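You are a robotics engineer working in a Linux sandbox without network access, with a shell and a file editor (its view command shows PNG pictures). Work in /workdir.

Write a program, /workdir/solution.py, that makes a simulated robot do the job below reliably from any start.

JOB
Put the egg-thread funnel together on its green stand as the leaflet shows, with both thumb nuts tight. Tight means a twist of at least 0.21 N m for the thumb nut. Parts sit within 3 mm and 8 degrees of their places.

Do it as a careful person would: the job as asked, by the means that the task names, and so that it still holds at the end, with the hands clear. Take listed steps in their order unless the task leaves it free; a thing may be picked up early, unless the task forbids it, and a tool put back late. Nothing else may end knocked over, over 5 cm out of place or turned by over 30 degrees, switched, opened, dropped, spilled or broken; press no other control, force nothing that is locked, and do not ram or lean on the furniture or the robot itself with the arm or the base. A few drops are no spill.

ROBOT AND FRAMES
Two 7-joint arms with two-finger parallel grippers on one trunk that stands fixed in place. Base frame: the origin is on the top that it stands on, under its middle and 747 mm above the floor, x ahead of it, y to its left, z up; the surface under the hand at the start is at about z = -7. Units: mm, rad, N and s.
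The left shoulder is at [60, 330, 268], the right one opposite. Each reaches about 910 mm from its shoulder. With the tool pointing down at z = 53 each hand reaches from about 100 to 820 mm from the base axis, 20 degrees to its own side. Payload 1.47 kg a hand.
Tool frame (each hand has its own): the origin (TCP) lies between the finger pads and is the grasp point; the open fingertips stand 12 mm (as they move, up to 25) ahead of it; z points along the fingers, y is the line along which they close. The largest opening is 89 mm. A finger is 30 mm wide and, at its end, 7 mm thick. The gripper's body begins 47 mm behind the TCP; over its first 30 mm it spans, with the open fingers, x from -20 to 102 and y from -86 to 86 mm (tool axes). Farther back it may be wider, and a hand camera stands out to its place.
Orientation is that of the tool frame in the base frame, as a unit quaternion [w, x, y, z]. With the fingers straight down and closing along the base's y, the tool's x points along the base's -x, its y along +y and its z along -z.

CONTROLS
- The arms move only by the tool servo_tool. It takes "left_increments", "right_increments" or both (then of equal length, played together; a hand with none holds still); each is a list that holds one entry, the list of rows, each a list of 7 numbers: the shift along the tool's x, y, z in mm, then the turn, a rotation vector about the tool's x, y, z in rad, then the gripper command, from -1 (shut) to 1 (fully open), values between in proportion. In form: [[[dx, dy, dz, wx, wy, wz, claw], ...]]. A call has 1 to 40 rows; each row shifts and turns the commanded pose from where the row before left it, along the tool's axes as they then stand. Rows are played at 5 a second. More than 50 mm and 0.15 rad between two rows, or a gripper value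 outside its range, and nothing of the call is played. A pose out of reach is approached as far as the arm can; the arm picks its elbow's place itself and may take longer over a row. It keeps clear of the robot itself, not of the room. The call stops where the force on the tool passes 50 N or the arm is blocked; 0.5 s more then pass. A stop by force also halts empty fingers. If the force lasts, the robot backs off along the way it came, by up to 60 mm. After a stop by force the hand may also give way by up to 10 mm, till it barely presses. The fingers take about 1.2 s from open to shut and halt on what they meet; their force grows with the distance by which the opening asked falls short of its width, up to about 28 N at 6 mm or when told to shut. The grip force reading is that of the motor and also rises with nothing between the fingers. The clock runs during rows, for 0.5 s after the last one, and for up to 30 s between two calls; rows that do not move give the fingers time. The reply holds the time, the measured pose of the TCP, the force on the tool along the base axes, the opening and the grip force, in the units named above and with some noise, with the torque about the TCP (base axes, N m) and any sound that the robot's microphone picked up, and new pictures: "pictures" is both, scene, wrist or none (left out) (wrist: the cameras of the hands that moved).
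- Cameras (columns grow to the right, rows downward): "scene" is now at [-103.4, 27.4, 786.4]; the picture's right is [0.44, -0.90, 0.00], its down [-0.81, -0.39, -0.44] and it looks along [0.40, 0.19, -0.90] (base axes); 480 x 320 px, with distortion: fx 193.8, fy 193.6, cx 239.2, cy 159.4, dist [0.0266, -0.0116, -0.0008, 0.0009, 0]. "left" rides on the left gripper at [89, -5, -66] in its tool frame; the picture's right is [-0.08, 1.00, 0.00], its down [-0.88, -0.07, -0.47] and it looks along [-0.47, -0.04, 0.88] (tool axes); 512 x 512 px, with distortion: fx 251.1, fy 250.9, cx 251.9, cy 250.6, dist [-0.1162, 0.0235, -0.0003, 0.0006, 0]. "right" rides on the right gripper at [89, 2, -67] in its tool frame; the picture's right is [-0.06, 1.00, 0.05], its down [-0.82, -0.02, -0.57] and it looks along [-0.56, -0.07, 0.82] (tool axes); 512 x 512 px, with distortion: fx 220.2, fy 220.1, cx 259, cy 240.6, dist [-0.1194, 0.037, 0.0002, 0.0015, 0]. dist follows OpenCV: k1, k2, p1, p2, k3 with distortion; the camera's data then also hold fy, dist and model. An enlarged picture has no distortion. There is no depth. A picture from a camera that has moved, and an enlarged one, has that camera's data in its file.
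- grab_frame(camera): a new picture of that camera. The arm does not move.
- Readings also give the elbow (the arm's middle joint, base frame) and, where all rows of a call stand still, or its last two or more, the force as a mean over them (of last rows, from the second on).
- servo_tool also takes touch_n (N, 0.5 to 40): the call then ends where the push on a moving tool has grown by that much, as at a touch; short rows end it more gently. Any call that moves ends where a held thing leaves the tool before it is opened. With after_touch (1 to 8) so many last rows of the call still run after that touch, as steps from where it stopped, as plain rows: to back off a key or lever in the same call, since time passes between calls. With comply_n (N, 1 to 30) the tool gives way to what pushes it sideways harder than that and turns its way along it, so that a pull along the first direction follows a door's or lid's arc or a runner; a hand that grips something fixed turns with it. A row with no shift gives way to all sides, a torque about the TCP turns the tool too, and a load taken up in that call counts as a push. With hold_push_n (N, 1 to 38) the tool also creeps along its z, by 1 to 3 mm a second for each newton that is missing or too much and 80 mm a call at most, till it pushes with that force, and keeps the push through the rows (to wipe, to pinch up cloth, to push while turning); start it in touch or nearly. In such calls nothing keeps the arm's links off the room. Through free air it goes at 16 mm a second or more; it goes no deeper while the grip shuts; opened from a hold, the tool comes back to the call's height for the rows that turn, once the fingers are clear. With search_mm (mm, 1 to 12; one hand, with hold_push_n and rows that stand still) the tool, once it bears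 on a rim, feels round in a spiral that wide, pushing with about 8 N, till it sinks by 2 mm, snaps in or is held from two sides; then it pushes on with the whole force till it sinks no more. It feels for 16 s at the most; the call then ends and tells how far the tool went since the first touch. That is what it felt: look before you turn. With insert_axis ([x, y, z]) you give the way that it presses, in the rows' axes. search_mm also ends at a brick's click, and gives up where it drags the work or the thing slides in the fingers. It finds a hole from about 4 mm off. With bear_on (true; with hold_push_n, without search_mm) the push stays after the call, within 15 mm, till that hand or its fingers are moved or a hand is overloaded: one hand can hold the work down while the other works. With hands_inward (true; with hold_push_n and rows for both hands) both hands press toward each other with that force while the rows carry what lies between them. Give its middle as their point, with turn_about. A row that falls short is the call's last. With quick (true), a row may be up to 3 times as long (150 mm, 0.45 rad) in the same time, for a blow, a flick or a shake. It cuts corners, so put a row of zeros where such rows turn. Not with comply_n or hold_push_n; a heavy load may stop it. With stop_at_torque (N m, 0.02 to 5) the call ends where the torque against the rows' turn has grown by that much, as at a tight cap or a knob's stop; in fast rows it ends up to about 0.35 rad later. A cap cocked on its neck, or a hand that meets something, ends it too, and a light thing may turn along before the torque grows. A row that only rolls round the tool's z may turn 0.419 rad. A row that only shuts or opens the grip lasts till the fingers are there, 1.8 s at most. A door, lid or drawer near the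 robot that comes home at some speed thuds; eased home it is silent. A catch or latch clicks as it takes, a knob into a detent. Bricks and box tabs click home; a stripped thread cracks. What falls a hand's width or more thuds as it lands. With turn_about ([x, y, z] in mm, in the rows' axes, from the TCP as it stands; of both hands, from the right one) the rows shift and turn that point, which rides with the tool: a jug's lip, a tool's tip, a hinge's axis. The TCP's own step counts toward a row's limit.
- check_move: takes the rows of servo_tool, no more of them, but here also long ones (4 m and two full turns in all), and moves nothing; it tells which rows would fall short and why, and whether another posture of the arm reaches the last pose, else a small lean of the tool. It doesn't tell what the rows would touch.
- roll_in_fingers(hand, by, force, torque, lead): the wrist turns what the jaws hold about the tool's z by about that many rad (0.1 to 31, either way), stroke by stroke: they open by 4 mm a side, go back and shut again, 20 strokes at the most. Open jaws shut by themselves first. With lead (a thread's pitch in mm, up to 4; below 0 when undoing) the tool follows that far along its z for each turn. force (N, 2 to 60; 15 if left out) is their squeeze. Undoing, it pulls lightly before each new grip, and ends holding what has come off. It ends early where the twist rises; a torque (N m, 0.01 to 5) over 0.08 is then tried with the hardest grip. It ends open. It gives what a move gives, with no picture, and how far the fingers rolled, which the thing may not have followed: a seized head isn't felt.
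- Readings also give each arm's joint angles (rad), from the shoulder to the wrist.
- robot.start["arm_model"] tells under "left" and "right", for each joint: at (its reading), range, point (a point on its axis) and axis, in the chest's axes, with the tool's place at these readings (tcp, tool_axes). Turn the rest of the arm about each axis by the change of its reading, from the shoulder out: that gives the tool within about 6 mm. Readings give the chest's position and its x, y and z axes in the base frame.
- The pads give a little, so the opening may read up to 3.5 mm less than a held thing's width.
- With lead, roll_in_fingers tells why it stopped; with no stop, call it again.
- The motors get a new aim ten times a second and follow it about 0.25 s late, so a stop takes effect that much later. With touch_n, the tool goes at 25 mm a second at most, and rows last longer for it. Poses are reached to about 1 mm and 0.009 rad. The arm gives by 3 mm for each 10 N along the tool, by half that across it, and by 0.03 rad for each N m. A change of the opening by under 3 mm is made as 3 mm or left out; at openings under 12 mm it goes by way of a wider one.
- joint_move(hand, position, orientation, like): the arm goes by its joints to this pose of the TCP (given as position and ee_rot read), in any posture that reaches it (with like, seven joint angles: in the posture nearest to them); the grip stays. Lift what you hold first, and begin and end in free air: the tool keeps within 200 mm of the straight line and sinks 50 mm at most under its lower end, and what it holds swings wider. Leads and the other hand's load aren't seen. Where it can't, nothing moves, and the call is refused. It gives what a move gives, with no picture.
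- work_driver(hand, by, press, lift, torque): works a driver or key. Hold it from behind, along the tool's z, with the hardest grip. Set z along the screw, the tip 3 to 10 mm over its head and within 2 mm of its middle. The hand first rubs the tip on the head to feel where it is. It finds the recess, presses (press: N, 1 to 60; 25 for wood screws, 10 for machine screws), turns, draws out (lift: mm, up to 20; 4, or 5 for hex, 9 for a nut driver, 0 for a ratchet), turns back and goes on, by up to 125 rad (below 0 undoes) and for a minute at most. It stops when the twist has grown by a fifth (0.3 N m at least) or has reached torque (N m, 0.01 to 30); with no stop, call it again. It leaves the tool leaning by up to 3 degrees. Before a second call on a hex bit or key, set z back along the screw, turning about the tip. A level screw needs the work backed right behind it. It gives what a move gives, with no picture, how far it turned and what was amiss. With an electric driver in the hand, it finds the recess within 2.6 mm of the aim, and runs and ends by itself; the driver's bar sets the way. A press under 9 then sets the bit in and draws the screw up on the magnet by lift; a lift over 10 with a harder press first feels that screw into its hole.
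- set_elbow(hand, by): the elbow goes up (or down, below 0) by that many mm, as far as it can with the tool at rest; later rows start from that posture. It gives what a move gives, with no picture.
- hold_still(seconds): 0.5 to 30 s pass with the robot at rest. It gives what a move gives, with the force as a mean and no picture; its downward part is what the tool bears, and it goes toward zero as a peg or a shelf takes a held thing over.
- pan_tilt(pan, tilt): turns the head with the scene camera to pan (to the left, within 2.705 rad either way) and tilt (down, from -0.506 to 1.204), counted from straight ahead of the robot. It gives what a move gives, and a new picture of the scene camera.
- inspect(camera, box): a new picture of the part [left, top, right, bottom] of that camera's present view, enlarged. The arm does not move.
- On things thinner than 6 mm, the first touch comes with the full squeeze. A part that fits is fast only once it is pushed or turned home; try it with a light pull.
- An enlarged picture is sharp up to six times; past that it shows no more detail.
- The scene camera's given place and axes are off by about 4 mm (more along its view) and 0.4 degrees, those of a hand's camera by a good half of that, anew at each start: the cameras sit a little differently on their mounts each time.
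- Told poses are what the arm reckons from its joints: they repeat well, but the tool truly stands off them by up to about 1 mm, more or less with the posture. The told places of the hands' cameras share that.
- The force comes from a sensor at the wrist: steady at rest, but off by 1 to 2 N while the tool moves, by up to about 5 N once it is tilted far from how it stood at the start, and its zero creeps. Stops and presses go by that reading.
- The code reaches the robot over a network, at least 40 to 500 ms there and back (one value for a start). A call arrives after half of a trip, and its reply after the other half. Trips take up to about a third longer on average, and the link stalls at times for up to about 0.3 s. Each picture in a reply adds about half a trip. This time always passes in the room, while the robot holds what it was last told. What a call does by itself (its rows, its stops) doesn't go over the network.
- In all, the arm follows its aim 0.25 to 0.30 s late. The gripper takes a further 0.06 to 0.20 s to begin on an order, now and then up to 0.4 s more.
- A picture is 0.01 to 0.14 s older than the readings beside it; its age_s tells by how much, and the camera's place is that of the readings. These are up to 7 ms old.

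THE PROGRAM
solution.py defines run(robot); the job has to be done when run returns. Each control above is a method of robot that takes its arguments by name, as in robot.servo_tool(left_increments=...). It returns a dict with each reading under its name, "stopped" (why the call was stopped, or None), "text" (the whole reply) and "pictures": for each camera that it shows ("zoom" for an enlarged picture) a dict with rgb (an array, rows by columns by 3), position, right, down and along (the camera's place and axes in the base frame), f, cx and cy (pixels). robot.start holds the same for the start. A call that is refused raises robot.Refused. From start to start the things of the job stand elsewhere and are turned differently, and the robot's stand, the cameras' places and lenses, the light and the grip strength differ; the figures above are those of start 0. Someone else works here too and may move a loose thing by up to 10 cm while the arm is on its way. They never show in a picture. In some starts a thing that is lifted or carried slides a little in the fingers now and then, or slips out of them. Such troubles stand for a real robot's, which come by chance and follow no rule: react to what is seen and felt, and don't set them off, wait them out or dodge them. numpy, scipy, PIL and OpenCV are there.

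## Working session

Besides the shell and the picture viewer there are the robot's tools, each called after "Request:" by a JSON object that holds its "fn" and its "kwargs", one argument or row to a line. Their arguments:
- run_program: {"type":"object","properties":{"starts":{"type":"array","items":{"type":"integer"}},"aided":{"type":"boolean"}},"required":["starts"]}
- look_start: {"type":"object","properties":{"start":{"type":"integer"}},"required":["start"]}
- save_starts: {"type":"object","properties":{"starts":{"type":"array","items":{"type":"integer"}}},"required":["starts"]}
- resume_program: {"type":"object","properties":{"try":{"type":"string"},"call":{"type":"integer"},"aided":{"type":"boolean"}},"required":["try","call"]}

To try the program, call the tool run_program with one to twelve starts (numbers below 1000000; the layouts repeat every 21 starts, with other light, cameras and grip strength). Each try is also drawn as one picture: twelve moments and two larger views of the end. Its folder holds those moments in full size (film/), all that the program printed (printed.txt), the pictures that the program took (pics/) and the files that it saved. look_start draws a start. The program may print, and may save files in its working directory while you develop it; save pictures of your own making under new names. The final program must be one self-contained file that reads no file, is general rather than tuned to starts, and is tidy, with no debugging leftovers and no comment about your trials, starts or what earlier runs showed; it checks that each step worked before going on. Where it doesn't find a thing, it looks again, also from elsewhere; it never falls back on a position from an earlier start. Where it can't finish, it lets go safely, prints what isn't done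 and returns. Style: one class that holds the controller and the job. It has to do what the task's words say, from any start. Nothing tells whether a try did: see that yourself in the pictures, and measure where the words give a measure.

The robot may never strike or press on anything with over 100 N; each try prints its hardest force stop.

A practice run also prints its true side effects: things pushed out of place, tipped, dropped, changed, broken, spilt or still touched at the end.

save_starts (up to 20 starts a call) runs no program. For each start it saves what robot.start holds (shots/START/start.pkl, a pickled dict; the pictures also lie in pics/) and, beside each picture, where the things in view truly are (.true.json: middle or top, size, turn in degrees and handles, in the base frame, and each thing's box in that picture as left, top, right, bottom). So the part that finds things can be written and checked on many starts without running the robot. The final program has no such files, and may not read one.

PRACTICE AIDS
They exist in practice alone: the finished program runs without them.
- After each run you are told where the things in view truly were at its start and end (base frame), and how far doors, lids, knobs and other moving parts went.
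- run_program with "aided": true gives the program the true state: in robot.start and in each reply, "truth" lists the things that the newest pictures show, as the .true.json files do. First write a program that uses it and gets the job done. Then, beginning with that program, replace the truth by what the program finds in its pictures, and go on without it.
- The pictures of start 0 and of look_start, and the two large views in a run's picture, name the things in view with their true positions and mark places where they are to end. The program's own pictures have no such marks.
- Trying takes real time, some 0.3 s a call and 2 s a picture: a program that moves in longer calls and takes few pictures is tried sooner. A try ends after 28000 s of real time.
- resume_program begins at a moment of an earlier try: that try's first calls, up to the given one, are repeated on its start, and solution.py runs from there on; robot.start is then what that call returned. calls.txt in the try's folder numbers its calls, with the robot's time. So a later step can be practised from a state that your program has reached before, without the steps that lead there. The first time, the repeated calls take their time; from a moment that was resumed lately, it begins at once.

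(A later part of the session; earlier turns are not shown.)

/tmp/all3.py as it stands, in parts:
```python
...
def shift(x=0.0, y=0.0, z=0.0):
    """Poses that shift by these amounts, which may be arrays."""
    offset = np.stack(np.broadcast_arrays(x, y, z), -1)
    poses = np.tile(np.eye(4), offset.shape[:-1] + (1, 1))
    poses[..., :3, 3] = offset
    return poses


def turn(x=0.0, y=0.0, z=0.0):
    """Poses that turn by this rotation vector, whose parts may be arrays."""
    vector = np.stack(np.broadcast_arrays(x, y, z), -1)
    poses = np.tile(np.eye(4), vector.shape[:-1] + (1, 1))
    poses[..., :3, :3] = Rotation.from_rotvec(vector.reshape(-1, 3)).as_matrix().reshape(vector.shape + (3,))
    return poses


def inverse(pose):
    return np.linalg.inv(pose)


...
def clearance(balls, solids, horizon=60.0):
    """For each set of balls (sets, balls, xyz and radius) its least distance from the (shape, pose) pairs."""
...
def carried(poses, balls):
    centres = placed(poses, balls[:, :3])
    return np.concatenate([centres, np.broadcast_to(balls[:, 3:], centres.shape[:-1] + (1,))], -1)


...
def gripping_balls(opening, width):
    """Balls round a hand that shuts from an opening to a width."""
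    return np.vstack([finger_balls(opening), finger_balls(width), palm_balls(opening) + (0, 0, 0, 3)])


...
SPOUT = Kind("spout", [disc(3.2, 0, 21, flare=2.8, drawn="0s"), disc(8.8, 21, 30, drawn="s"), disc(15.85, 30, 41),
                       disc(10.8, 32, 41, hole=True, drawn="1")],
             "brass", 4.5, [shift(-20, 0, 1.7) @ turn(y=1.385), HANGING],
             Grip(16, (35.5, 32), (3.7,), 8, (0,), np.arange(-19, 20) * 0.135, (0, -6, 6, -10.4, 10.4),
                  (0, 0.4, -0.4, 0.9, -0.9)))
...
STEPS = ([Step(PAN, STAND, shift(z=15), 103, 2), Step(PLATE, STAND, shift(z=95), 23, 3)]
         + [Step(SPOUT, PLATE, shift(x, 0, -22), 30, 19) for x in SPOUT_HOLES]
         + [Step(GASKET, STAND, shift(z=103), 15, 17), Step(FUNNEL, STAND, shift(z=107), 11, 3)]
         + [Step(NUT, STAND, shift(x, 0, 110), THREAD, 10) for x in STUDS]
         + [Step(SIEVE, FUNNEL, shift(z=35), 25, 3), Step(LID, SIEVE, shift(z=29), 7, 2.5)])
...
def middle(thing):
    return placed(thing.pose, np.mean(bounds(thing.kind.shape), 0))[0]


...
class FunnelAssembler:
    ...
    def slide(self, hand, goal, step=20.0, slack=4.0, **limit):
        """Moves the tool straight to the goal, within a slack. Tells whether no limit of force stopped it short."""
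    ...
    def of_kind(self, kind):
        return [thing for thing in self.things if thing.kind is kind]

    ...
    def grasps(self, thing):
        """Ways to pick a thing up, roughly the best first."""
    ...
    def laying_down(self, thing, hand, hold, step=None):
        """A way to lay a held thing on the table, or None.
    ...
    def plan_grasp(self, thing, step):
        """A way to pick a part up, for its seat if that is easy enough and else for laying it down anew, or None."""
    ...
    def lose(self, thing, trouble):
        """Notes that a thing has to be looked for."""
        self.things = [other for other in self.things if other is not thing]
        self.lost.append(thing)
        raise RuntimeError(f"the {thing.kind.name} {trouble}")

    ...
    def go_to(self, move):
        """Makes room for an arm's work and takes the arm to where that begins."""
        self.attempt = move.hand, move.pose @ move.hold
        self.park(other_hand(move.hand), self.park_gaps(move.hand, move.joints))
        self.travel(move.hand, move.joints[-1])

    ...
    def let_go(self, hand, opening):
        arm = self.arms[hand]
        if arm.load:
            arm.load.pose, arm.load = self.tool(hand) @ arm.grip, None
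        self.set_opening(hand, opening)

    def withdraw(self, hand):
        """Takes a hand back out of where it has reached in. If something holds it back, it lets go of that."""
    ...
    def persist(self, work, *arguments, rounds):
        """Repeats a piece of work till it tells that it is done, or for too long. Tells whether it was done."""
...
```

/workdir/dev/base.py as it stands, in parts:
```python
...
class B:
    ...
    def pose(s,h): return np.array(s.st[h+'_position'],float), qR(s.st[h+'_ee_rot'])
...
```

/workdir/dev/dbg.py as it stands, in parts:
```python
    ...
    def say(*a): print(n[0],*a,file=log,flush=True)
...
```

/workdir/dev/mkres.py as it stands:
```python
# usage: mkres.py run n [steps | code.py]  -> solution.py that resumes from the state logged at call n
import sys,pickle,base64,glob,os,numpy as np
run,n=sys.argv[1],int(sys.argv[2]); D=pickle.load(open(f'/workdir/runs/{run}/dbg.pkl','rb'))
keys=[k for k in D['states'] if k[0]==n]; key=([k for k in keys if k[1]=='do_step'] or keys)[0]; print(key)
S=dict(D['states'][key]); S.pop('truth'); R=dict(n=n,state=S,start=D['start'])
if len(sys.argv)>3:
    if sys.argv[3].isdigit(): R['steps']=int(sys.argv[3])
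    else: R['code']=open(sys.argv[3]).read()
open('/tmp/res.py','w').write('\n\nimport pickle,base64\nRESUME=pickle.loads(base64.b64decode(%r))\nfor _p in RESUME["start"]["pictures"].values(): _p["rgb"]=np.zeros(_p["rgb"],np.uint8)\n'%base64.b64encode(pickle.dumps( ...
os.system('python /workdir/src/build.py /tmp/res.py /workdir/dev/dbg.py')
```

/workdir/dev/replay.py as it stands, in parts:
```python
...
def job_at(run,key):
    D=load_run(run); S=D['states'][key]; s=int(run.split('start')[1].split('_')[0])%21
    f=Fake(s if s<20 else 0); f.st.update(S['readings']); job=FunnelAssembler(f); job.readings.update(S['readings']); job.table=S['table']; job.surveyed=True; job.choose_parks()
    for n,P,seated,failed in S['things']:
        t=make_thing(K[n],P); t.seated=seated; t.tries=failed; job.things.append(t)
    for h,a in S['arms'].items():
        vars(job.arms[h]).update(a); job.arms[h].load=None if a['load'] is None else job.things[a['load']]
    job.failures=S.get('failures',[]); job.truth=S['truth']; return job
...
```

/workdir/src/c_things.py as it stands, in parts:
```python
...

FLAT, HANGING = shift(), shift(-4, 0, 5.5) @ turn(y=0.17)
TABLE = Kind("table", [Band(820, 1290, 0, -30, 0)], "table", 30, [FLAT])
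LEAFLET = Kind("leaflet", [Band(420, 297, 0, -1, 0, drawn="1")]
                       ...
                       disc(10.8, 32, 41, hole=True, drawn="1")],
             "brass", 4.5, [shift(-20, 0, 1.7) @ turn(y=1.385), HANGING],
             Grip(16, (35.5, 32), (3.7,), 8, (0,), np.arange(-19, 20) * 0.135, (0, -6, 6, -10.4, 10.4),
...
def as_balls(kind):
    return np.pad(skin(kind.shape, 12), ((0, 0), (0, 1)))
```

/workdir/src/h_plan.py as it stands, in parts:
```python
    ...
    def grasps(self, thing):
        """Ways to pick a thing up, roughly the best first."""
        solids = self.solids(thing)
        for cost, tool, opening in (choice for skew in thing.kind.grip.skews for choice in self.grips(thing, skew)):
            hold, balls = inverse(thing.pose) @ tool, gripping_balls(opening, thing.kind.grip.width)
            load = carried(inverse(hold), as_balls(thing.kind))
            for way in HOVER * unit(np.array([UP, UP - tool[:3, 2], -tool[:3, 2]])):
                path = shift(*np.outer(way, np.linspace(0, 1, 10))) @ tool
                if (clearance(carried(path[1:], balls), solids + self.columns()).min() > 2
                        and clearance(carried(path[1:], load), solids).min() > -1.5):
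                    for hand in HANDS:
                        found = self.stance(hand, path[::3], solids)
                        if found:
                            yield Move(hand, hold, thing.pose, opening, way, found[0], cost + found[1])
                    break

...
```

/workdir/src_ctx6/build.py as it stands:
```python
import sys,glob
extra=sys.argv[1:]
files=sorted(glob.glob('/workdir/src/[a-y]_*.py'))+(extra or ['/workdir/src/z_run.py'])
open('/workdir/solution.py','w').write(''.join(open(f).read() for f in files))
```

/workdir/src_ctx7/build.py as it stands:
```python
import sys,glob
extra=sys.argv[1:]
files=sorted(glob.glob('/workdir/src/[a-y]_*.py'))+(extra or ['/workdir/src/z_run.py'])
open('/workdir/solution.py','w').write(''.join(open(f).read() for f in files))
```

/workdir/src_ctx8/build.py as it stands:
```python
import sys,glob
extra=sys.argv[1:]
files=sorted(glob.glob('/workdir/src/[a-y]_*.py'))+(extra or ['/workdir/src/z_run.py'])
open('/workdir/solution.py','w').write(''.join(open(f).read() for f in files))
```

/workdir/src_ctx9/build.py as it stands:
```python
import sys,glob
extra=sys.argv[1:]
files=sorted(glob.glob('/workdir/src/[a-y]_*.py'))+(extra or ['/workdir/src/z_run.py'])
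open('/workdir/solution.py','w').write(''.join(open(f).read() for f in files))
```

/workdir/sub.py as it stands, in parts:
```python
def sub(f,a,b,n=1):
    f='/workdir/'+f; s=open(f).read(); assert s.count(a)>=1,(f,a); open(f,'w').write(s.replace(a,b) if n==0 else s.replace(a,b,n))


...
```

View /tmp/a.png

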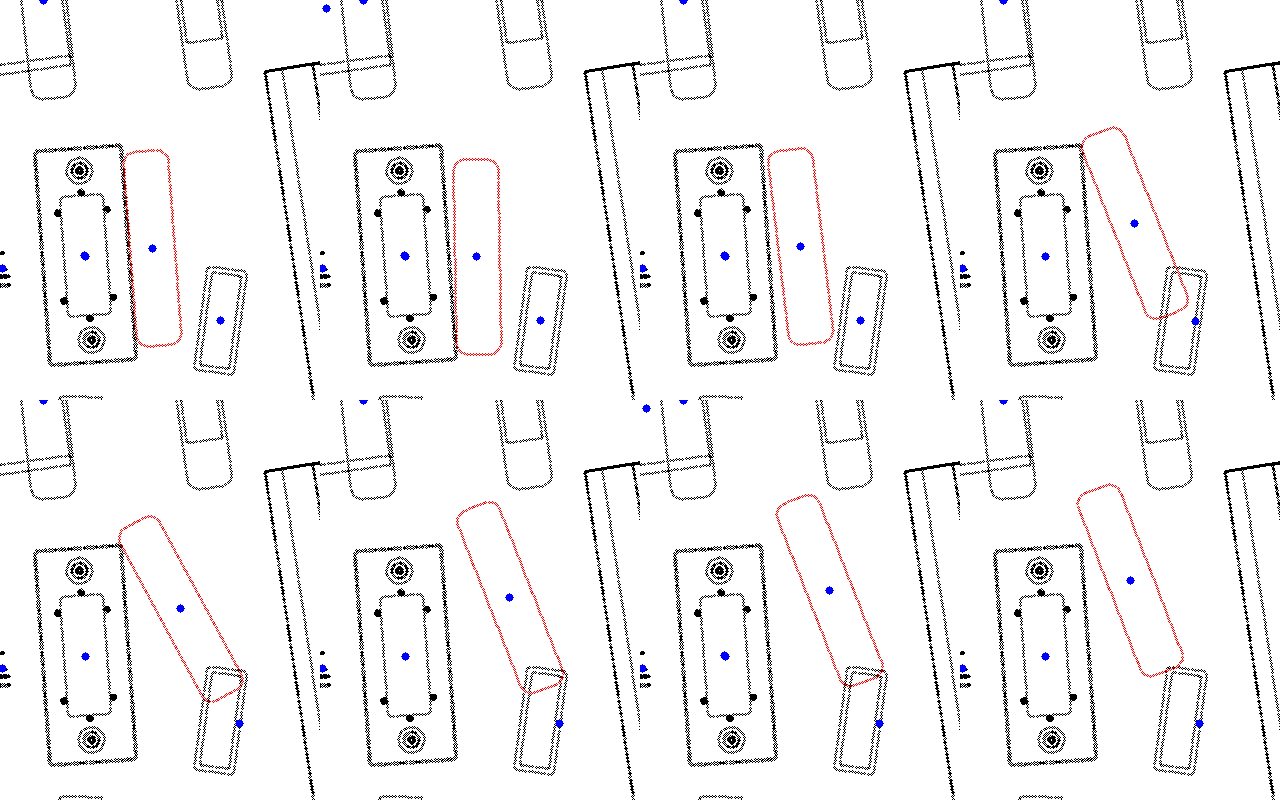

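```bash
cd /workdir && python - <<'EOF'
from sub import sub, between
sub('src/h_plan.py','''        """Ways to pick a thing up, roughly the best first."""
        solids = self.solids(thing)
''','''        """Ways to pick a thing up, roughly the best first. What it seems to cut into must have been pushed aside."""
        solids = self.solids(thing)
        around = [solid for solid in solids if clearance(carried(thing.pose, as_balls(thing.kind)), [solid]) > -3]
''')
sub('src/h_plan.py','clearance(carried(path[1:], load), solids).min() > -1.5','clearance(carried(path[1:], load), around).min() > -1.5')
sub('src/c_things.py','[shift(-20, 0, 1.7) @ turn(y=1.385), HANGING],','[shift(-20, 0, 1.7) @ turn(y=1.385), HANGING, shift(z=41) @ turn(y=np.pi)],')
EOF
sed -n '287,292p' runs/050_start319/calls.txt; python dev/mkres.py 050_start319 289 1
```

```text
287 459.3 s servo_tool
288 462.6 s servo_tool
289 463.7 s servo_tool
290 466.2 s joint_move
291 468.7 s joint_move
292 468.7 s grab_frame
(289, 'do_step')
```

Request:
{"fn": "resume_program", "kwargs": {
  "try": "050_start319",
  "call": 289,
  "aided": true
}}

```text
start 319: the program ran to its end; ended at 532 s after 42 calls; force stops 0; side effects: none; picture: runs/051_start319/film.png
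truly, at the start (base frame, mm): drip pan middle [445.0, -166.0, 11.0], turned 18.0 degrees; spout plate middle [188.0, 524.0, 20.0], turned 83.0 degrees; gasket middle [282.0, 527.0, 18.0], turned 95.0 degrees; copper funnel middle [495.0, 442.0, 28.0], turned -118.0 degrees; brass spout middle [273.0, -267.0, 3.0], turned -102.0 degrees; brass spout middle [410.0, 213.0, 3.0], turned -80.0 degrees; brass spout middle [64.0, -172.0, 3.0], turned -98.0 degrees; brass spout middle [122.0, -216.0, 3.0], turned 97.0 degrees; yolk sieve middle [434.0, 52.0, 16.0], turned -109.0 degrees; funnel lid middle [312.0, -65.0, 14.0], turned -85.0 degrees; thumb nut middle [169.0, -44.0, 8.0], turned -155.0 degrees; thumb nut middle [334.0, -221.0, 8.0], turned -131.0 degrees; funnel stand middle [298.0, 200.0, 57.0], turned -96.0 degrees; leaflet middle [686.0, 236.0, 130.0], turned -102.0 degrees; spout rack middle [233.0, -60.0, 16.0], turned -96.0 degrees; plate rest middle [241.0, 522.0, 7.0], turned -86.0 degrees
truly, at the end (base frame, mm): drip pan middle [297.0, 201.0, 25.0], turned -97.0 degrees; spout plate middle [298.0, 199.0, 97.0], turned -97.0 degrees; gasket middle [281.0, 528.0, 18.0], turned 95.0 degrees; copper funnel middle [495.0, 442.0, 28.0], turned -118.0 degrees; brass spout middle [300.0, 222.0, 91.0], turned -67.0 degrees; brass spout middle [296.0, 176.0, 91.0], turned -87.0 degrees; brass spout middle [298.0, 199.0, 91.0], turned -50.0 degrees; brass spout middle [303.0, 245.0, 91.0], turned 93.0 degrees; brass spout middle [293.0, 153.0, 91.0], turned 167.0 degrees; yolk sieve middle [434.0, 52.0, 16.0], turned -109.0 degrees; funnel lid middle [312.0, -65.0, 14.0], turned -85.0 degrees; thumb nut middle [169.0, -44.0, 8.0], turned -155.0 degrees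; thumb nut middle [334.0, -221.0, 8.0], turned -131.0 degrees
The funnel is together.
calls 331 clock 531.9
```

```bash
cd /workdir && cat runs/051_start319/log.txt | cut -c1-150 | head -60
```

```text
289 do_step spout t 464
289 find_again spout t 464
299   fit find_again spout sup 0.47 moved [1.2 0.2 1.6] [-0.4 -1.4  0.1] err [-0.5  0.4  1.2] tilt 77.4/79
299   adopt [('1.11', [-26.0, -146.0, 4.0], True)] ['err [-0.5  0.4  1.2] tilt 77.4/79']
299 pick spout [ -25.4 -145.6    3.3] left p56 c4.3 w32 t 481
307   fit sight spout sup 0.61 moved [ 2.  -0.5 -0.2] [-0.  -0.   0.5] err [ 1.6 -0.2  0.1] tilt 79.4/79
309   fit sight spout sup 0.66 moved [ 0.1  0.  -0.2] [-0. -0.  0.] err [ 1.6 -0.1 -0.1] tilt 79.4/79
313 do_step spout t 507
313 seat spout p-23 ^9 t 507
322   fit sight_host spout plate sup 0.68 moved [-0.8 -0.6  0.5] [-0.   0.   0.2] err [-0.  -0.2  0.7] tilt 0.0/0
323   fit sight_load spout sup 0.88 moved [-0.2 -0.6  0.4] [-0.9 -0.1 -0.7] err [-0.6 -0.7  1.3] tilt 0.9/1
325   lower left 0.3 True [-0.5, 1.0, 0.5] [-0.12, -0.06, 0.07]
325 let_go w 15.3 f 28.3 z 133.5 t 522
328   fit sight_host spout plate sup 0.72 moved [ 0.5 -0.2  0.1] [-0.   0.  -0.1] err [ 0.4 -0.3  0.8] tilt 0.0/0
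329   fit check_seat spout sup 0.78 moved [-2.1 -0.2 -1.3] [ 0.3 -1.8 -0. ] err [-1.1 -0.8 -0.1] tilt 1.8/0
329 leave left t 528
331 leave right t 532
```

```bash
cd /workdir && cat dev/x_tumble.py; for r in runs/0{14,15,19,25,27,28,34,41,44,50}_*; do grep -h "left the tool\|isn't in the fingers" $r/printed.txt | sed 's/.*hand was stopped.*/lift/; s/.*arm was stopped.*/carry/; s/Trying again: the //; s/ isn.t in the fingers./;/' | tr '\n' ' ' | sed "s|^|${r#runs/}: |"; echo; done | grep -v '^$'; ls -d runs/0{14,15,19,25,27,28,34,41,44,50}_* | wc -l
```

```text
rng=np.random.default_rng(globals().get('SEED',1))
def true_of(kind):
    for pan in (-0.5,0.5,0):
        r=job.call('pan_tilt',pan=pan,tilt=1.1); job.view('scene',r['pictures']['scene'])
        ts=[t for t in r['truth'] if t['name']==kind.name and all(norm(middle(o)-t['centre'])>8 for o in job.of_kind(kind))]
        if ts: return ts[0]
for step in STEPS[:2]:
    for k in range(6):
        for _ in range(6):
            if not any(a.load for a in job.arms.values()): job.persist(job.do_step,step,rounds=1)
        h=[h for h in HANDS if job.arms[h].load][0]; arm=job.arms[h]; thing=arm.load
        m=job.laying_down(thing,h,inverse(arm.grip)); job.go_to(m)
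        a=rng.uniform(0,6.28); d=np.array([np.cos(a),np.sin(a),0]); T=arm.aim
        T=shift(*T[:3,3]+50*UP)@turn(*rng.normal(0,0.3,2),0)@shift(*-T[:3,3])@T; at=T[:3,3]
        with suppress(RuntimeError): job.slide(h,shift(*-50*d)@T,30)
        rows=job.rows(h,shift(*30*d)@T,20); arm.claw=42/44.4-1
        for r in rows[1:]: r[6]=arm.claw
        job.call('servo_tool',**{h+'_increments':[rows]}); arm.aim=job.tool(h); arm.load=None
        job.things=[t for t in job.things if t is not thing]; thing.pose=job.tool(h)@arm.grip; job.lost.append(thing)
        job.call('hold_still',seconds=2); job.park(h)
        t=true_of(NUT); say('DROP',k,'from',at,'->',t and (t['centre'],t['tilt']))
        if t is None or t['tilt']>8: break
    say('RESULT',job.persist(job.do_step,step,rounds=40))
025_start0: gasket; 
025_start19: gasket; 
025_start7: carry spout; 
027_start7: spout; 
028_start0: lift drip pan; lift sieve; 
028_start10: carry spout; 
028_start7: lift spout; lift spout; 
034_start14: thumb nut; thumb nut; thumb nut; 
034_start16: gasket; 
034_start3: lift spout; 
041_start10: carry lid; 
041_start12: lift funnel; 
041_start14: gasket; gasket; 
041_start2: lift drip pan; thumb nut; carry sieve; 
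044_start219: lift spout; lift spout; carry funnel; carry funnel; 
044_start225: lift gasket; 
050_start315: lift spout plate; 
050_start317: lift spout; 
050_start319: lift spout; 
050_start322: lift drip pan; lift spout plate; spout; lift gasket; 
050_start323: carry spout; 
49
```

```bash
cd /workdir && cat > dev/x_head.py <<'EOF'
R=list(SPOUT.rests)
for step in STEPS[:2]:
    thing=[t for t in job.of_kind(SPOUT) if not t.seated][0]
    SPOUT.rests[:]=R[2:]
    g=next(g for g in job.grasps(thing) if g.hold[2,2]>0.5 and job.laying_down(thing,g.hand,g.hold))
    job.persist(job.pick,thing,g,rounds=1)
    if job.arms[g.hand].load: job.persist(job.lay_down,g.hand,rounds=1)
    SPOUT.rests[:]=R
    if not job.arms[g.hand].load and not job.lost:
        thing.pose=shift(30,20,0)@thing.pose@inverse(R[2])@R[0]
        with suppress(RuntimeError): job.lose(thing,'test')
    say('RESULT',job.persist(job.do_step,step,rounds=20))
EOF
grep -n "do_step spout t\|pick spout" runs/050_start319/log.txt | sed -n '8,24p'; python dev/mkres.py 050_start319 213 dev/x_head.py
```

```text
54:197 do_step spout t 328
62:212 do_step spout t 344
63:212 pick spout [  62.7 -172.7    3.3] left p64 c4.6 w32 t 344
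65:213 do_step spout t 347
66:213 pick spout [408.8 212.    3.3] left p2 c6.5 w32 t 347
69:223 do_step spout t 371
77:239 do_step spout t 389
78:239 pick spout [197.6 344.1   3.3] left p10 c10.1 w32 t 389
81:252 do_step spout t 409
90:272 do_step spout t 435
91:272 pick spout [  62.7 -172.7    3.3] right p48 c7.7 w32 t 435
96:288 do_step spout t 463
98:289 do_step spout t 464
(213, 'do_step')
```

Request:
{"fn": "resume_program", "kwargs": {
  "try": "050_start319",
  "call": 213,
  "aided": true
}}

```text
start 319: the program ran to its end; ended at 347 s after 0 calls; force stops 0; side effects: none; picture: runs/052_start319/film.png
truly, at the start (base frame, mm): drip pan middle [445.0, -166.0, 11.0], turned 18.0 degrees; spout plate middle [188.0, 524.0, 20.0], turned 83.0 degrees; gasket middle [282.0, 527.0, 18.0], turned 95.0 degrees; copper funnel middle [495.0, 442.0, 28.0], turned -118.0 degrees; brass spout middle [273.0, -267.0, 3.0], turned -102.0 degrees; brass spout middle [410.0, 213.0, 3.0], turned -80.0 degrees; brass spout middle [64.0, -172.0, 3.0], turned -98.0 degrees; brass spout middle [122.0, -216.0, 3.0], turned 97.0 degrees; yolk sieve middle [434.0, 52.0, 16.0], turned -109.0 degrees; funnel lid middle [312.0, -65.0, 14.0], turned -85.0 degrees; thumb nut middle [169.0, -44.0, 8.0], turned -155.0 degrees; thumb nut middle [334.0, -221.0, 8.0], turned -131.0 degrees; funnel stand middle [298.0, 200.0, 57.0], turned -96.0 degrees; leaflet middle [686.0, 236.0, 130.0], turned -102.0 degrees; spout rack middle [233.0, -60.0, 16.0], turned -96.0 degrees; plate rest middle [241.0, 522.0, 7.0], turned -86.0 degrees
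truly, at the end (base frame, mm): drip pan middle [297.0, 201.0, 25.0], turned -97.0 degrees; spout plate middle [298.0, 199.0, 97.0], turned -97.0 degrees; gasket middle [281.0, 528.0, 18.0], turned 95.0 degrees; copper funnel middle [495.0, 442.0, 28.0], turned -118.0 degrees; brass spout middle [198.0, 345.0, 3.0], turned 29.0 degrees; brass spout middle [410.0, 213.0, 3.0], turned -80.0 degrees; brass spout middle [64.0, -172.0, 3.0], turned -98.0 degrees; yolk sieve middle [434.0, 52.0, 16.0], turned -109.0 degrees; funnel lid middle [312.0, -65.0, 14.0], turned -85.0 degrees; thumb nut middle [169.0, -44.0, 8.0], turned -155.0 degrees; thumb nut middle [334.0, -221.0, 8.0], turned -131.0 degrees; funnel stand middle [298.0, 200.0, 57.0], turned -96.0 degrees; spout rack middle [233.0, -60.0, 16.0], turned -96.0 degrees; leaflet middle [686.0, 236.0, 130.0], turned -102.0 degrees; plate rest middle [240.0, 522.0, 7.0], turned -86.0 degrees
Traceback (most recent call last):
  File "solution.py", line 1933, in run
    if RES and RES.get('code'): exec(RES['code'],dict(globals(),job=job,say=say,robot=robot,truth=truth))
                                ~~~~^^^^^^^^^^^^^^^^^^^^^^^^^^^^^^^^^^^^^^^^^^^^^^^^^^^^^^^^^^^^^^^^^^^^^
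  File "<string>", line 5, in <module>
StopIteration

calls 213 clock 347.1
```

```bash
cd /workdir && cat runs/052_start319/log.txt | grep -v "do_step\|sight_host" | cut -c1-140 | head -70
```

```text
213 Traceback (most recent call last):
  File "solution.py", line 1933, in run
    if RES and RES.get('code'): exec(RES['code'],dict(globals(),job=job,say=say,robot=robot,truth=truth))
                                ~~~~^^^^^^^^^^^^^^^^^^^^^^^^^^^^^^^^^^^^^^^^^^^^^^^^^^^^^^^^^^^^^^^^^^^^^
  File "<string>", line 5, in <module>
StopIteration
```

```bash
cd /workdir && export OMP_NUM_THREADS=1 OPENBLAS_NUM_THREADS=1 && cat > /tmp/t.py <<'EOF'
exec(open('/workdir/dev/replay.py').read())
import time
np.set_printoptions(precision=2,suppress=True,linewidth=200)
job=job_at('050_start319',(213,'do_step'))
loose=[t for t in job.of_kind(SPOUT) if not t.seated]; step=STEPS[4]
R=list(SPOUT.rests); SPOUT.rests[:]=R[2:]
for i,thing in enumerate(loose):
    gs=[g for g in job.grasps(thing) if g.hold[2,2]>0.5]; print(i,middle(thing),len(gs),[bool(job.laying_down(thing,g.hand,g.hold)) for g in gs[:4]])
SPOUT.rests[:]=R
thing=loose[0]
for x,y in ((-5,-160),(150,100),(500,-50),(200,350),(550,250)):
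    thing.pose=shift(x,y,job.table[2,3])@R[2]; t=time.time()
    g=job.plan_grasp(thing,step)
    m=g and job.laying_down(thing,g.hand,g.hold,step)
    print(x,y,g and (g.hand,round(g.cost,1),(thing.pose@g.hold)[:3,2]),m and ((m.pose@m.hold)[:3,2],m.way),'%.1fs'%(time.time()-t))
EOF
python /tmp/t.py
```

```text
0 [  62.71 -172.66    3.34] 66 [False, False, False, False]
1 [408.83 212.04   3.34] 53 [False, False, False, False]
2 [197.58 344.06   3.34] 13 [False, False, False, False]
-5 -160 ('left', np.float64(6.6), array([ 0.83,  0.  , -0.56])) None 13.5s
150 100 ('left', np.float64(6.6), array([-0.  ,  0.83, -0.56])) None 14.7s
500 -50 ('right', np.float64(6.5), array([-0.59,  0.59, -0.56])) None 14.0s
200 350 None None 18.6s
550 250 ('left', np.float64(7.1), array([ 0.59,  0.59, -0.56])) None 14.5s
```

```bash
cd /workdir && export OMP_NUM_THREADS=1 OPENBLAS_NUM_THREADS=1 && python - <<'EOF'
from sub import sub, between
sub('src/c_things.py','''"brass", 4.5, [shift(-20, 0, 1.7) @ turn(y=1.385), HANGING, shift(z=41) @ turn(y=np.pi)],''','''"brass", 4.5, [LYING, HANGING, TOPPLING, shift(z=41) @ turn(y=np.pi)],''')
sub('src/c_things.py','''FLAT, HANGING = shift(), shift(-4, 0, 5.5) @ turn(y=0.17)
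''','''FLAT, HANGING, LYING, TOPPLING = shift((0, -4, -20, -29), 0, (0, 5.5, 1.7, 30.5)) @ turn(y=(0, 0.17, 1.385, 2.2))
''')
EOF
sed -i 's/^m=g and job.laying_down(thing,g.hand,g.hold,step)//; s/job.laying_down(thing,g.hand,g.hold,step)/job.laying_down(thing,g.hand,g.hold)/; s/R\[2\];/R[3];/; /^for i,thing/,+1d' /tmp/t.py; python src/build.py; head -5 dev/fake.py; python /tmp/t.py
cat > dev/x_head.py <<'EOF'
R=list(SPOUT.rests); pl=job.placing
for step in STEPS[:2]:
    thing=[t for t in job.of_kind(SPOUT) if not t.seated][-1]
    SPOUT.rests[:]=R[3:]; job.placing=lambda t,h,hold,s,e,d:pl(t,h,hold,s,e,11)
    g=next(g for g in job.grasps(thing) if g.hold[2,2]>0.3 and job.laying_down(thing,g.hand,g.hold))
    job.persist(job.pick,thing,g,rounds=1)
    if job.arms[g.hand].load:
        m=job.laying_down(thing,g.hand,inverse(job.arms[g.hand].grip)); job.go_to(m); job.arms[g.hand].way_out=shift(z=40)@job.arms[g.hand].aim
        job.slide(g.hand,shift(*m.way)@m.pose@m.hold,3,touch_n=3); job.let_go(g.hand,24); job.withdraw(g.hand)
    SPOUT.rests[:]=R; job.placing=pl
    if not job.arms[g.hand].load and not job.lost:
        thing.pose=shift(30,20,0)@thing.pose@inverse(R[3])@R[0]
        with suppress(RuntimeError): job.lose(thing,'test')
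    for t in job.of_kind(SPOUT): t.tries=9
    say('RESULT',job.persist(job.do_step,step,rounds=20))
EOF
python dev/mkres.py 050_start319 213 dev/x_head.py
```

```text
import glob,pickle,time,sys,json
import os; ALL='/tmp/all%d.py'%(os.getpid()%4); open(ALL,'w').write(''.join(open(f).read() for f in sorted(glob.glob('/workdir/src/[a-y]_*.py'))))
exec(open('/workdir/dev/lib.py').read())
exec(compile(open(ALL).read(),ALL,'exec'))
NAMES={n:{k.name:k for k in INVENTORY}[k.name] for n,k in NAMES.items()}
-5 -160 ('left', np.float64(6.6), array([ 0.83,  0.  , -0.56])) (array([ 0.03, -0.03, -1.  ]), array([0., 0., 0.])) 14.5s
150 100 ('left', np.float64(6.6), array([-0.  ,  0.83, -0.56])) (array([ 0.03, -0.03, -1.  ]), array([0., 0., 0.])) 15.8s
500 -50 ('right', np.float64(6.5), array([-0.59,  0.59, -0.56])) (array([ 0.04, -0.  , -1.  ]), array([0., 0., 0.])) 14.8s
200 350 None None 19.2s
550 250 ('left', np.float64(7.1), array([ 0.59,  0.59, -0.56])) (array([ 0.03, -0.03, -1.  ]), array([0., 0., 0.])) 14.5s
(213, 'do_step')
```

Request:
{"fn": "resume_program", "kwargs": {
  "try": "050_start319",
  "call": 213,
  "aided": true
}}

```text
start 319: the program ran to its end; ended at 347 s after 0 calls; force stops 0; side effects: none; picture: runs/053_start319/film.png
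truly, at the start (base frame, mm): drip pan middle [445.0, -166.0, 11.0], turned 18.0 degrees; spout plate middle [188.0, 524.0, 20.0], turned 83.0 degrees; gasket middle [282.0, 527.0, 18.0], turned 95.0 degrees; copper funnel middle [495.0, 442.0, 28.0], turned -118.0 degrees; brass spout middle [273.0, -267.0, 3.0], turned -102.0 degrees; brass spout middle [410.0, 213.0, 3.0], turned -80.0 degrees; brass spout middle [64.0, -172.0, 3.0], turned -98.0 degrees; brass spout middle [122.0, -216.0, 3.0], turned 97.0 degrees; yolk sieve middle [434.0, 52.0, 16.0], turned -109.0 degrees; funnel lid middle [312.0, -65.0, 14.0], turned -85.0 degrees; thumb nut middle [169.0, -44.0, 8.0], turned -155.0 degrees; thumb nut middle [334.0, -221.0, 8.0], turned -131.0 degrees; funnel stand middle [298.0, 200.0, 57.0], turned -96.0 degrees; leaflet middle [686.0, 236.0, 130.0], turned -102.0 degrees; spout rack middle [233.0, -60.0, 16.0], turned -96.0 degrees; plate rest middle [241.0, 522.0, 7.0], turned -86.0 degrees
truly, at the end (base frame, mm): drip pan middle [297.0, 201.0, 25.0], turned -97.0 degrees; spout plate middle [298.0, 199.0, 97.0], turned -97.0 degrees; gasket middle [281.0, 528.0, 18.0], turned 95.0 degrees; copper funnel middle [495.0, 442.0, 28.0], turned -118.0 degrees; brass spout middle [198.0, 345.0, 3.0], turned 29.0 degrees; brass spout middle [296.0, 176.0, 91.0], turned -87.0 degrees; brass spout middle [64.0, -172.0, 3.0], turned -98.0 degrees; brass spout middle [293.0, 153.0, 91.0], turned 167.0 degrees; yolk sieve middle [434.0, 52.0, 16.0], turned -109.0 degrees; funnel lid middle [312.0, -65.0, 14.0], turned -85.0 degrees; thumb nut middle [169.0, -44.0, 8.0], turned -155.0 degrees; thumb nut middle [334.0, -221.0, 8.0], turned -131.0 degrees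; funnel stand middle [298.0, 200.0, 57.0], turned -96.0 degrees; spout rack middle [233.0, -60.0, 16.0], turned -96.0 degrees; leaflet middle [686.0, 236.0, 130.0], turned -102.0 degrees; plate rest middle [240.0, 522.0, 7.0], turned -86.0 degrees
Traceback (most recent call last):
  File "solution.py", line 1933, in run
    if RES and RES.get('code'): exec(RES['code'],dict(globals(),job=job,say=say,robot=robot,truth=truth))
                                ~~~~^^^^^^^^^^^^^^^^^^^^^^^^^^^^^^^^^^^^^^^^^^^^^^^^^^^^^^^^^^^^^^^^^^^^^
  File "<string>", line 5, in <module>
StopIteration

calls 213 clock 347.1
```

```bash
cd /workdir && cat runs/053_start319/log.txt | grep -v "do_step\|sight_host" | cut -c1-140 | head -70
```

```text
213 Traceback (most recent call last):
  File "solution.py", line 1933, in run
    if RES and RES.get('code'): exec(RES['code'],dict(globals(),job=job,say=say,robot=robot,truth=truth))
                                ~~~~^^^^^^^^^^^^^^^^^^^^^^^^^^^^^^^^^^^^^^^^^^^^^^^^^^^^^^^^^^^^^^^^^^^^^
  File "<string>", line 5, in <module>
StopIteration
```

```bash
cd /workdir && export OMP_NUM_THREADS=1 OPENBLAS_NUM_THREADS=1 && cat > /tmp/t.py <<'EOF'
exec(open('/workdir/dev/replay.py').read())
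np.set_printoptions(precision=2,suppress=True,linewidth=200)
job=job_at('050_start319',(213,'do_step'))
loose=[t for t in job.of_kind(SPOUT) if not t.seated]
for i,thing in enumerate(loose):
    out=[]
    for g in islice(job.grasps(thing),150):
        if g.hold[2,2]>0.3: B=carried(SPOUT.rests[3]@g.hold,gripping_balls(22,16)); out.append((round(-(B[:,2]-B[:,3]).min(),1),round(g.hold[2,2],2)))
    print(i,np.array(sorted(out)[:4]).ravel())
EOF
python /tmp/t.py
```

```text
0 [14.2   0.76 18.9   0.44 18.9   0.44 28.    0.31]
1 [14.2   0.76 14.2   0.76 15.4   0.44 15.4   0.44]
2 []
```

```bash
cd /workdir && sed -i 's/pl(t,h,hold,s,e,11)/pl(t,h,hold,s,e,16.6)/; s/if not t.seated\]\[-1\]/if not t.seated][1 if step is STEPS[0] else 0]/' dev/x_head.py && python dev/mkres.py 050_start319 213 dev/x_head.py
```

```text
(213, 'do_step')
```

Request:
{"fn": "resume_program", "kwargs": {
  "try": "050_start319",
  "call": 213,
  "aided": true
}}

```text
start 319: the program ran to its end; ended at 854 s after 220 calls; force stops 0; side effects: none; picture: runs/054_start319/film.png
truly, at the start (base frame, mm): drip pan middle [445.0, -166.0, 11.0], turned 18.0 degrees; spout plate middle [188.0, 524.0, 20.0], turned 83.0 degrees; gasket middle [282.0, 527.0, 18.0], turned 95.0 degrees; copper funnel middle [495.0, 442.0, 28.0], turned -118.0 degrees; brass spout middle [273.0, -267.0, 3.0], turned -102.0 degrees; brass spout middle [410.0, 213.0, 3.0], turned -80.0 degrees; brass spout middle [64.0, -172.0, 3.0], turned -98.0 degrees; brass spout middle [122.0, -216.0, 3.0], turned 97.0 degrees; yolk sieve middle [434.0, 52.0, 16.0], turned -109.0 degrees; funnel lid middle [312.0, -65.0, 14.0], turned -85.0 degrees; thumb nut middle [169.0, -44.0, 8.0], turned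 -155.0 degrees; thumb nut middle [334.0, -221.0, 8.0], turned -131.0 degrees; funnel stand middle [298.0, 200.0, 57.0], turned -96.0 degrees; leaflet middle [686.0, 236.0, 130.0], turned -102.0 degrees; spout rack middle [233.0, -60.0, 16.0], turned -96.0 degrees; plate rest middle [241.0, 522.0, 7.0], turned -86.0 degrees
truly, at the end (base frame, mm): drip pan middle [297.0, 201.0, 25.0], turned -97.0 degrees; spout plate middle [297.0, 199.0, 97.0], turned -96.0 degrees; gasket middle [281.0, 528.0, 18.0], turned 95.0 degrees; copper funnel middle [495.0, 442.0, 28.0], turned -118.0 degrees; brass spout middle [198.0, 345.0, 3.0], turned 29.0 degrees; brass spout middle [295.0, 177.0, 91.0], turned -87.0 degrees; brass spout middle [297.0, 199.0, 91.0], turned -159.0 degrees; brass spout middle [299.0, 223.0, 91.0], turned -38.0 degrees; brass spout middle [292.0, 154.0, 91.0], turned 167.0 degrees; yolk sieve middle [434.0, 52.0, 16.0], turned -109.0 degrees; funnel lid middle [312.0, -65.0, 14.0], turned -85.0 degrees; thumb nut middle [169.0, -44.0, 8.0], turned -155.0 degrees; thumb nut middle [334.0, -221.0, 8.0], turned -131.0 degrees; funnel stand middle [298.0, 200.0, 57.0], turned -96.0 degrees; plate rest middle [240.0, 522.0, 7.0], turned -86.0 degrees; spout rack middle [233.0, -60.0, 16.0], turned -96.0 degrees
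Trying again: the spout isn't where it was.
Trying again: the spout was pushed out to make room for a grip.
Trying again: the spout isn't where it was.
calls 433 clock 853.3
```

```bash
cd /workdir && cat runs/054_start319/log.txt | grep -v "do_step\|sight_host" | cut -c1-140 | head -70
```

```text
213 pick spout [408.8 212.    3.3] left p-37 c6.0 w32 t 347
217   fit sight spout sup 0.66 moved [-0.1  0.5 -0.5] [ 0.  -0.  -0.5] err [-1.3 -0.4 -0.2] tilt 79.4/78
219   fit sight spout sup 0.69 moved [-1.9  0.2  0.6] [-0.   0.  -0.1] err [-3.2 -0.3  0.4] tilt 79.4/78
226   lower left -0.3 True [0.0, 0.1, 0.0] [-0.01, 0.05, -0.01]
226 let_go w 15.5 f 28.1 z 25.6 t 392
228 find_again spout t 396
244   fit find_again spout sup 0.49 moved [-0.8 -0.7 -1.2] [-0.   0.1 -0. ] err [-1.5 -0.4 -1.2] tilt 179.9/180
244   adopt [('1.17', [455.0, -174.0, 17.0], True)] ['err [-1.5 -0.4 -1.2] tilt 179.9/180']
244 pick spout [ 454.5 -174.4   18.4] right p56 c5.5 w32 t 427
248   fit sight spout sup 0.59 moved [ 1.9  0.3 -0.1] [0. 0. 0.] err [ 0.4 -0.2  0.2] tilt 180.0/180
250   fit sight spout sup 0.67 moved [-0.2 -0.1 -0.2] [-0.  0.  0.] err [ 0.2 -0.3 -0. ] tilt 180.0/180
254 lay_down right t 456
258 let_go w 15.5 f 27.5 z 33.2 t 466
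260 pick spout [ 455.7 -321.1   16.3] left p49 c5.9 w32 t 471
266   fit sight spout sup 0.15 moved [8.5 3.2 0. ] [ 0.   0.  -3.3] err [-14.8   2.   13.3] tilt 126.1/79
266   ERROR the spout isn't where it was
267 find_again spout t 493
279   fit find_again spout sup 0.51 moved [ 0.7 -0.7 -5.1] [-0.  -0.3  0. ] err [-0.2 -1.  -5.3] tilt 79.7/79
279   adopt [('1.22', [479.0, -321.0, -2.0], True)] ['err [-0.2 -1.  -5.3] tilt 79.7/79']
279 push spout [ 478.8 -321.    -2.3] right [-0.6  0.7 -0.4] w0 by [58.9 37.8  0. ] t 514
284   fit sight spout sup 0.73 moved [-2.1  3.3  0.2] [ 0.   0.  -0.4] err [-2.4  2.3 -5.1] tilt 79.7/79
288   ERROR the spout was pushed out to make room for a grip
289 find_again spout t 546
299   fit find_again spout sup 0.55 moved [-1.1 -0.5  2.5] [0.5 0.1 0.6] err [-0.7 -0.8  2.3] tilt 78.8/79
299   adopt [('1.31', [525.0, -297.0, 5.0], True)] ['err [-0.7 -0.8  2.3] tilt 78.8/79']
299 pick spout [ 525.3 -296.7    3.3] right p64 c5.8 w32 t 562
302   fit sight spout sup 0.65 moved [-0.   0.7 -0.3] [-0.  -0.   0.4] err [-0.7 -0.   0.1] tilt 79.4/79
304   fit sight spout sup 0.67 moved [-0.1 -0.2 -0.4] [-0.  -0.  -0.1] err [-0.8 -0.2 -0.3] tilt 79.4/79
308 seat spout p-16 ^6 t 577
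318   fit sight_load spout sup 0.88 moved [-0.7 -0.8  0.1] [1.  0.4 0.7] err [-0.8 -1.4  0.3] tilt 0.8/1
320   lower left 0.3 True [0.0, -0.1, -0.5] [-0.01, 0.0, 0.0]
320 let_go w 15.3 f 27.7 z 132.7 t 592
324   fit check_seat spout sup 0.81 moved [-1.2 -1.2 -1.5] [ 1.1 -1.4  0. ] err [-1.3 -1.4 -0.8] tilt 1.8/0
324 RESULT True
324 pick spout [  62.7 -172.7    3.3] left p-37 c7.9 w32 t 596
334   fit sight spout sup 0.62 moved [ 2.2  0.5 -0.2] [-0.  -0.  -0.7] err [ 0.9 -0.2  0.1] tilt 79.4/79
336   fit sight spout sup 0.70 moved [-1.9  0.6  0.2] [0.  0.  0.2] err [-1.   0.5  0.3] tilt 79.4/79
344   lower left 13.6 False [-0.3, 1.3, 0.5] [-0.03, 0.04, -0.06]
344 let_go w 15.3 f 27.8 z 38.9 t 663
346 find_again spout t 667
357   fit find_again spout sup 0.51 moved [ 0.8 -2.7 -0.7] [-3.   1.1 -0. ] err [-0.6 -2.7  0.1] tilt 176.8/180
357   adopt [('1.22', [461.0, 208.0, 18.0], True)] ['err [-0.6 -2.7  0.1] tilt 176.8/180']
357 pick spout [461.8 209.4  18.4] left p41 c5.5 w32 t 692
361   fit sight spout sup 0.46 moved [ 0.6  4.  -0.1] [  0.   -0.  -14.3] err [0.4 2.4 0.3] tilt 180.0/180
363   fit sight spout sup 0.59 moved [ 0.2  0.3 -0.1] [ 0. -0. -0.] err [0.6 2.7 0.1] tilt 180.0/180
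367 lay_down left t 724
373 let_go w 15.3 f 28.2 z 31.0 t 739
375 pick spout [ 444.9 -307.7   16.3] right p56 c4.0 w32 t 743
382   fit sight spout sup 0.28 moved [1.9 3.8 0. ] [-0.   0.   5.4] err [ -1.2 -13.   13.3] tilt 126.1/79
382   ERROR the spout isn't where it was
383 find_again spout t 768
391   fit find_again spout sup 0.47 moved [ 0.9 -0.6  1.2] [-1.5  0.2  1.2] err [ 0.2 -1.   1.7] tilt 77.8/79
391   adopt [('1.13', [448.0, -292.0, 5.0], True)] ['err [ 0.2 -1.   1.7] tilt 77.8/79']
391 pick spout [ 448.2 -292.1    3.3] right p-6 c2.8 w32 t 781
394   fit sight spout sup 0.68 moved [ 0.2  0.4 -0.2] [-0.   0.  -0.2] err [ 0.4 -0.8  0.1] tilt 79.4/79
396   fit sight spout sup 0.71 moved [-0.2 -0.2 -0. ] [-0.   0.  -0.5] err [ 0.2 -1.   0.1] tilt 79.4/79
400 lay_down right t 798
404 let_go w 15.3 f 27.7 z 28.2 t 809
406 pick spout [ 443.8 -319.8    3.3] right p64 c5.5 w32 t 814
409   fit sight spout sup 0.66 moved [-0.5 -0.4 -0.3] [-0.   0.  -0.2] err [-0.7  0.8  0.1] tilt 79.4/79
411   fit sight spout sup 0.69 moved [-0.2 -0.1 -0.3] [-0.  0.  0.] err [-0.8  0.7 -0.3] tilt 79.4/79
415 seat spout p-15 ^6 t 828
427   fit sight_load spout sup 0.82 moved [ 0.4 -0.9 -0.7] [-0.4  1.4  0.9] err [ 0.7 -1.1 -0.1] tilt 1.3/1
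429   lower left -0.3 True [0.6, -0.5, -0.8] [0.04, -0.01, 0.01]
429 let_go w 15.3 f 28.1 z 132.7 t 849
433   fit check_seat spout sup 0.68 moved [ 1.  -0.7 -2.3] [ 1.2  1.4 -0. ] err [ 1.2 -1.7 -1.9] tilt 1.9/0
433 RESULT True
```

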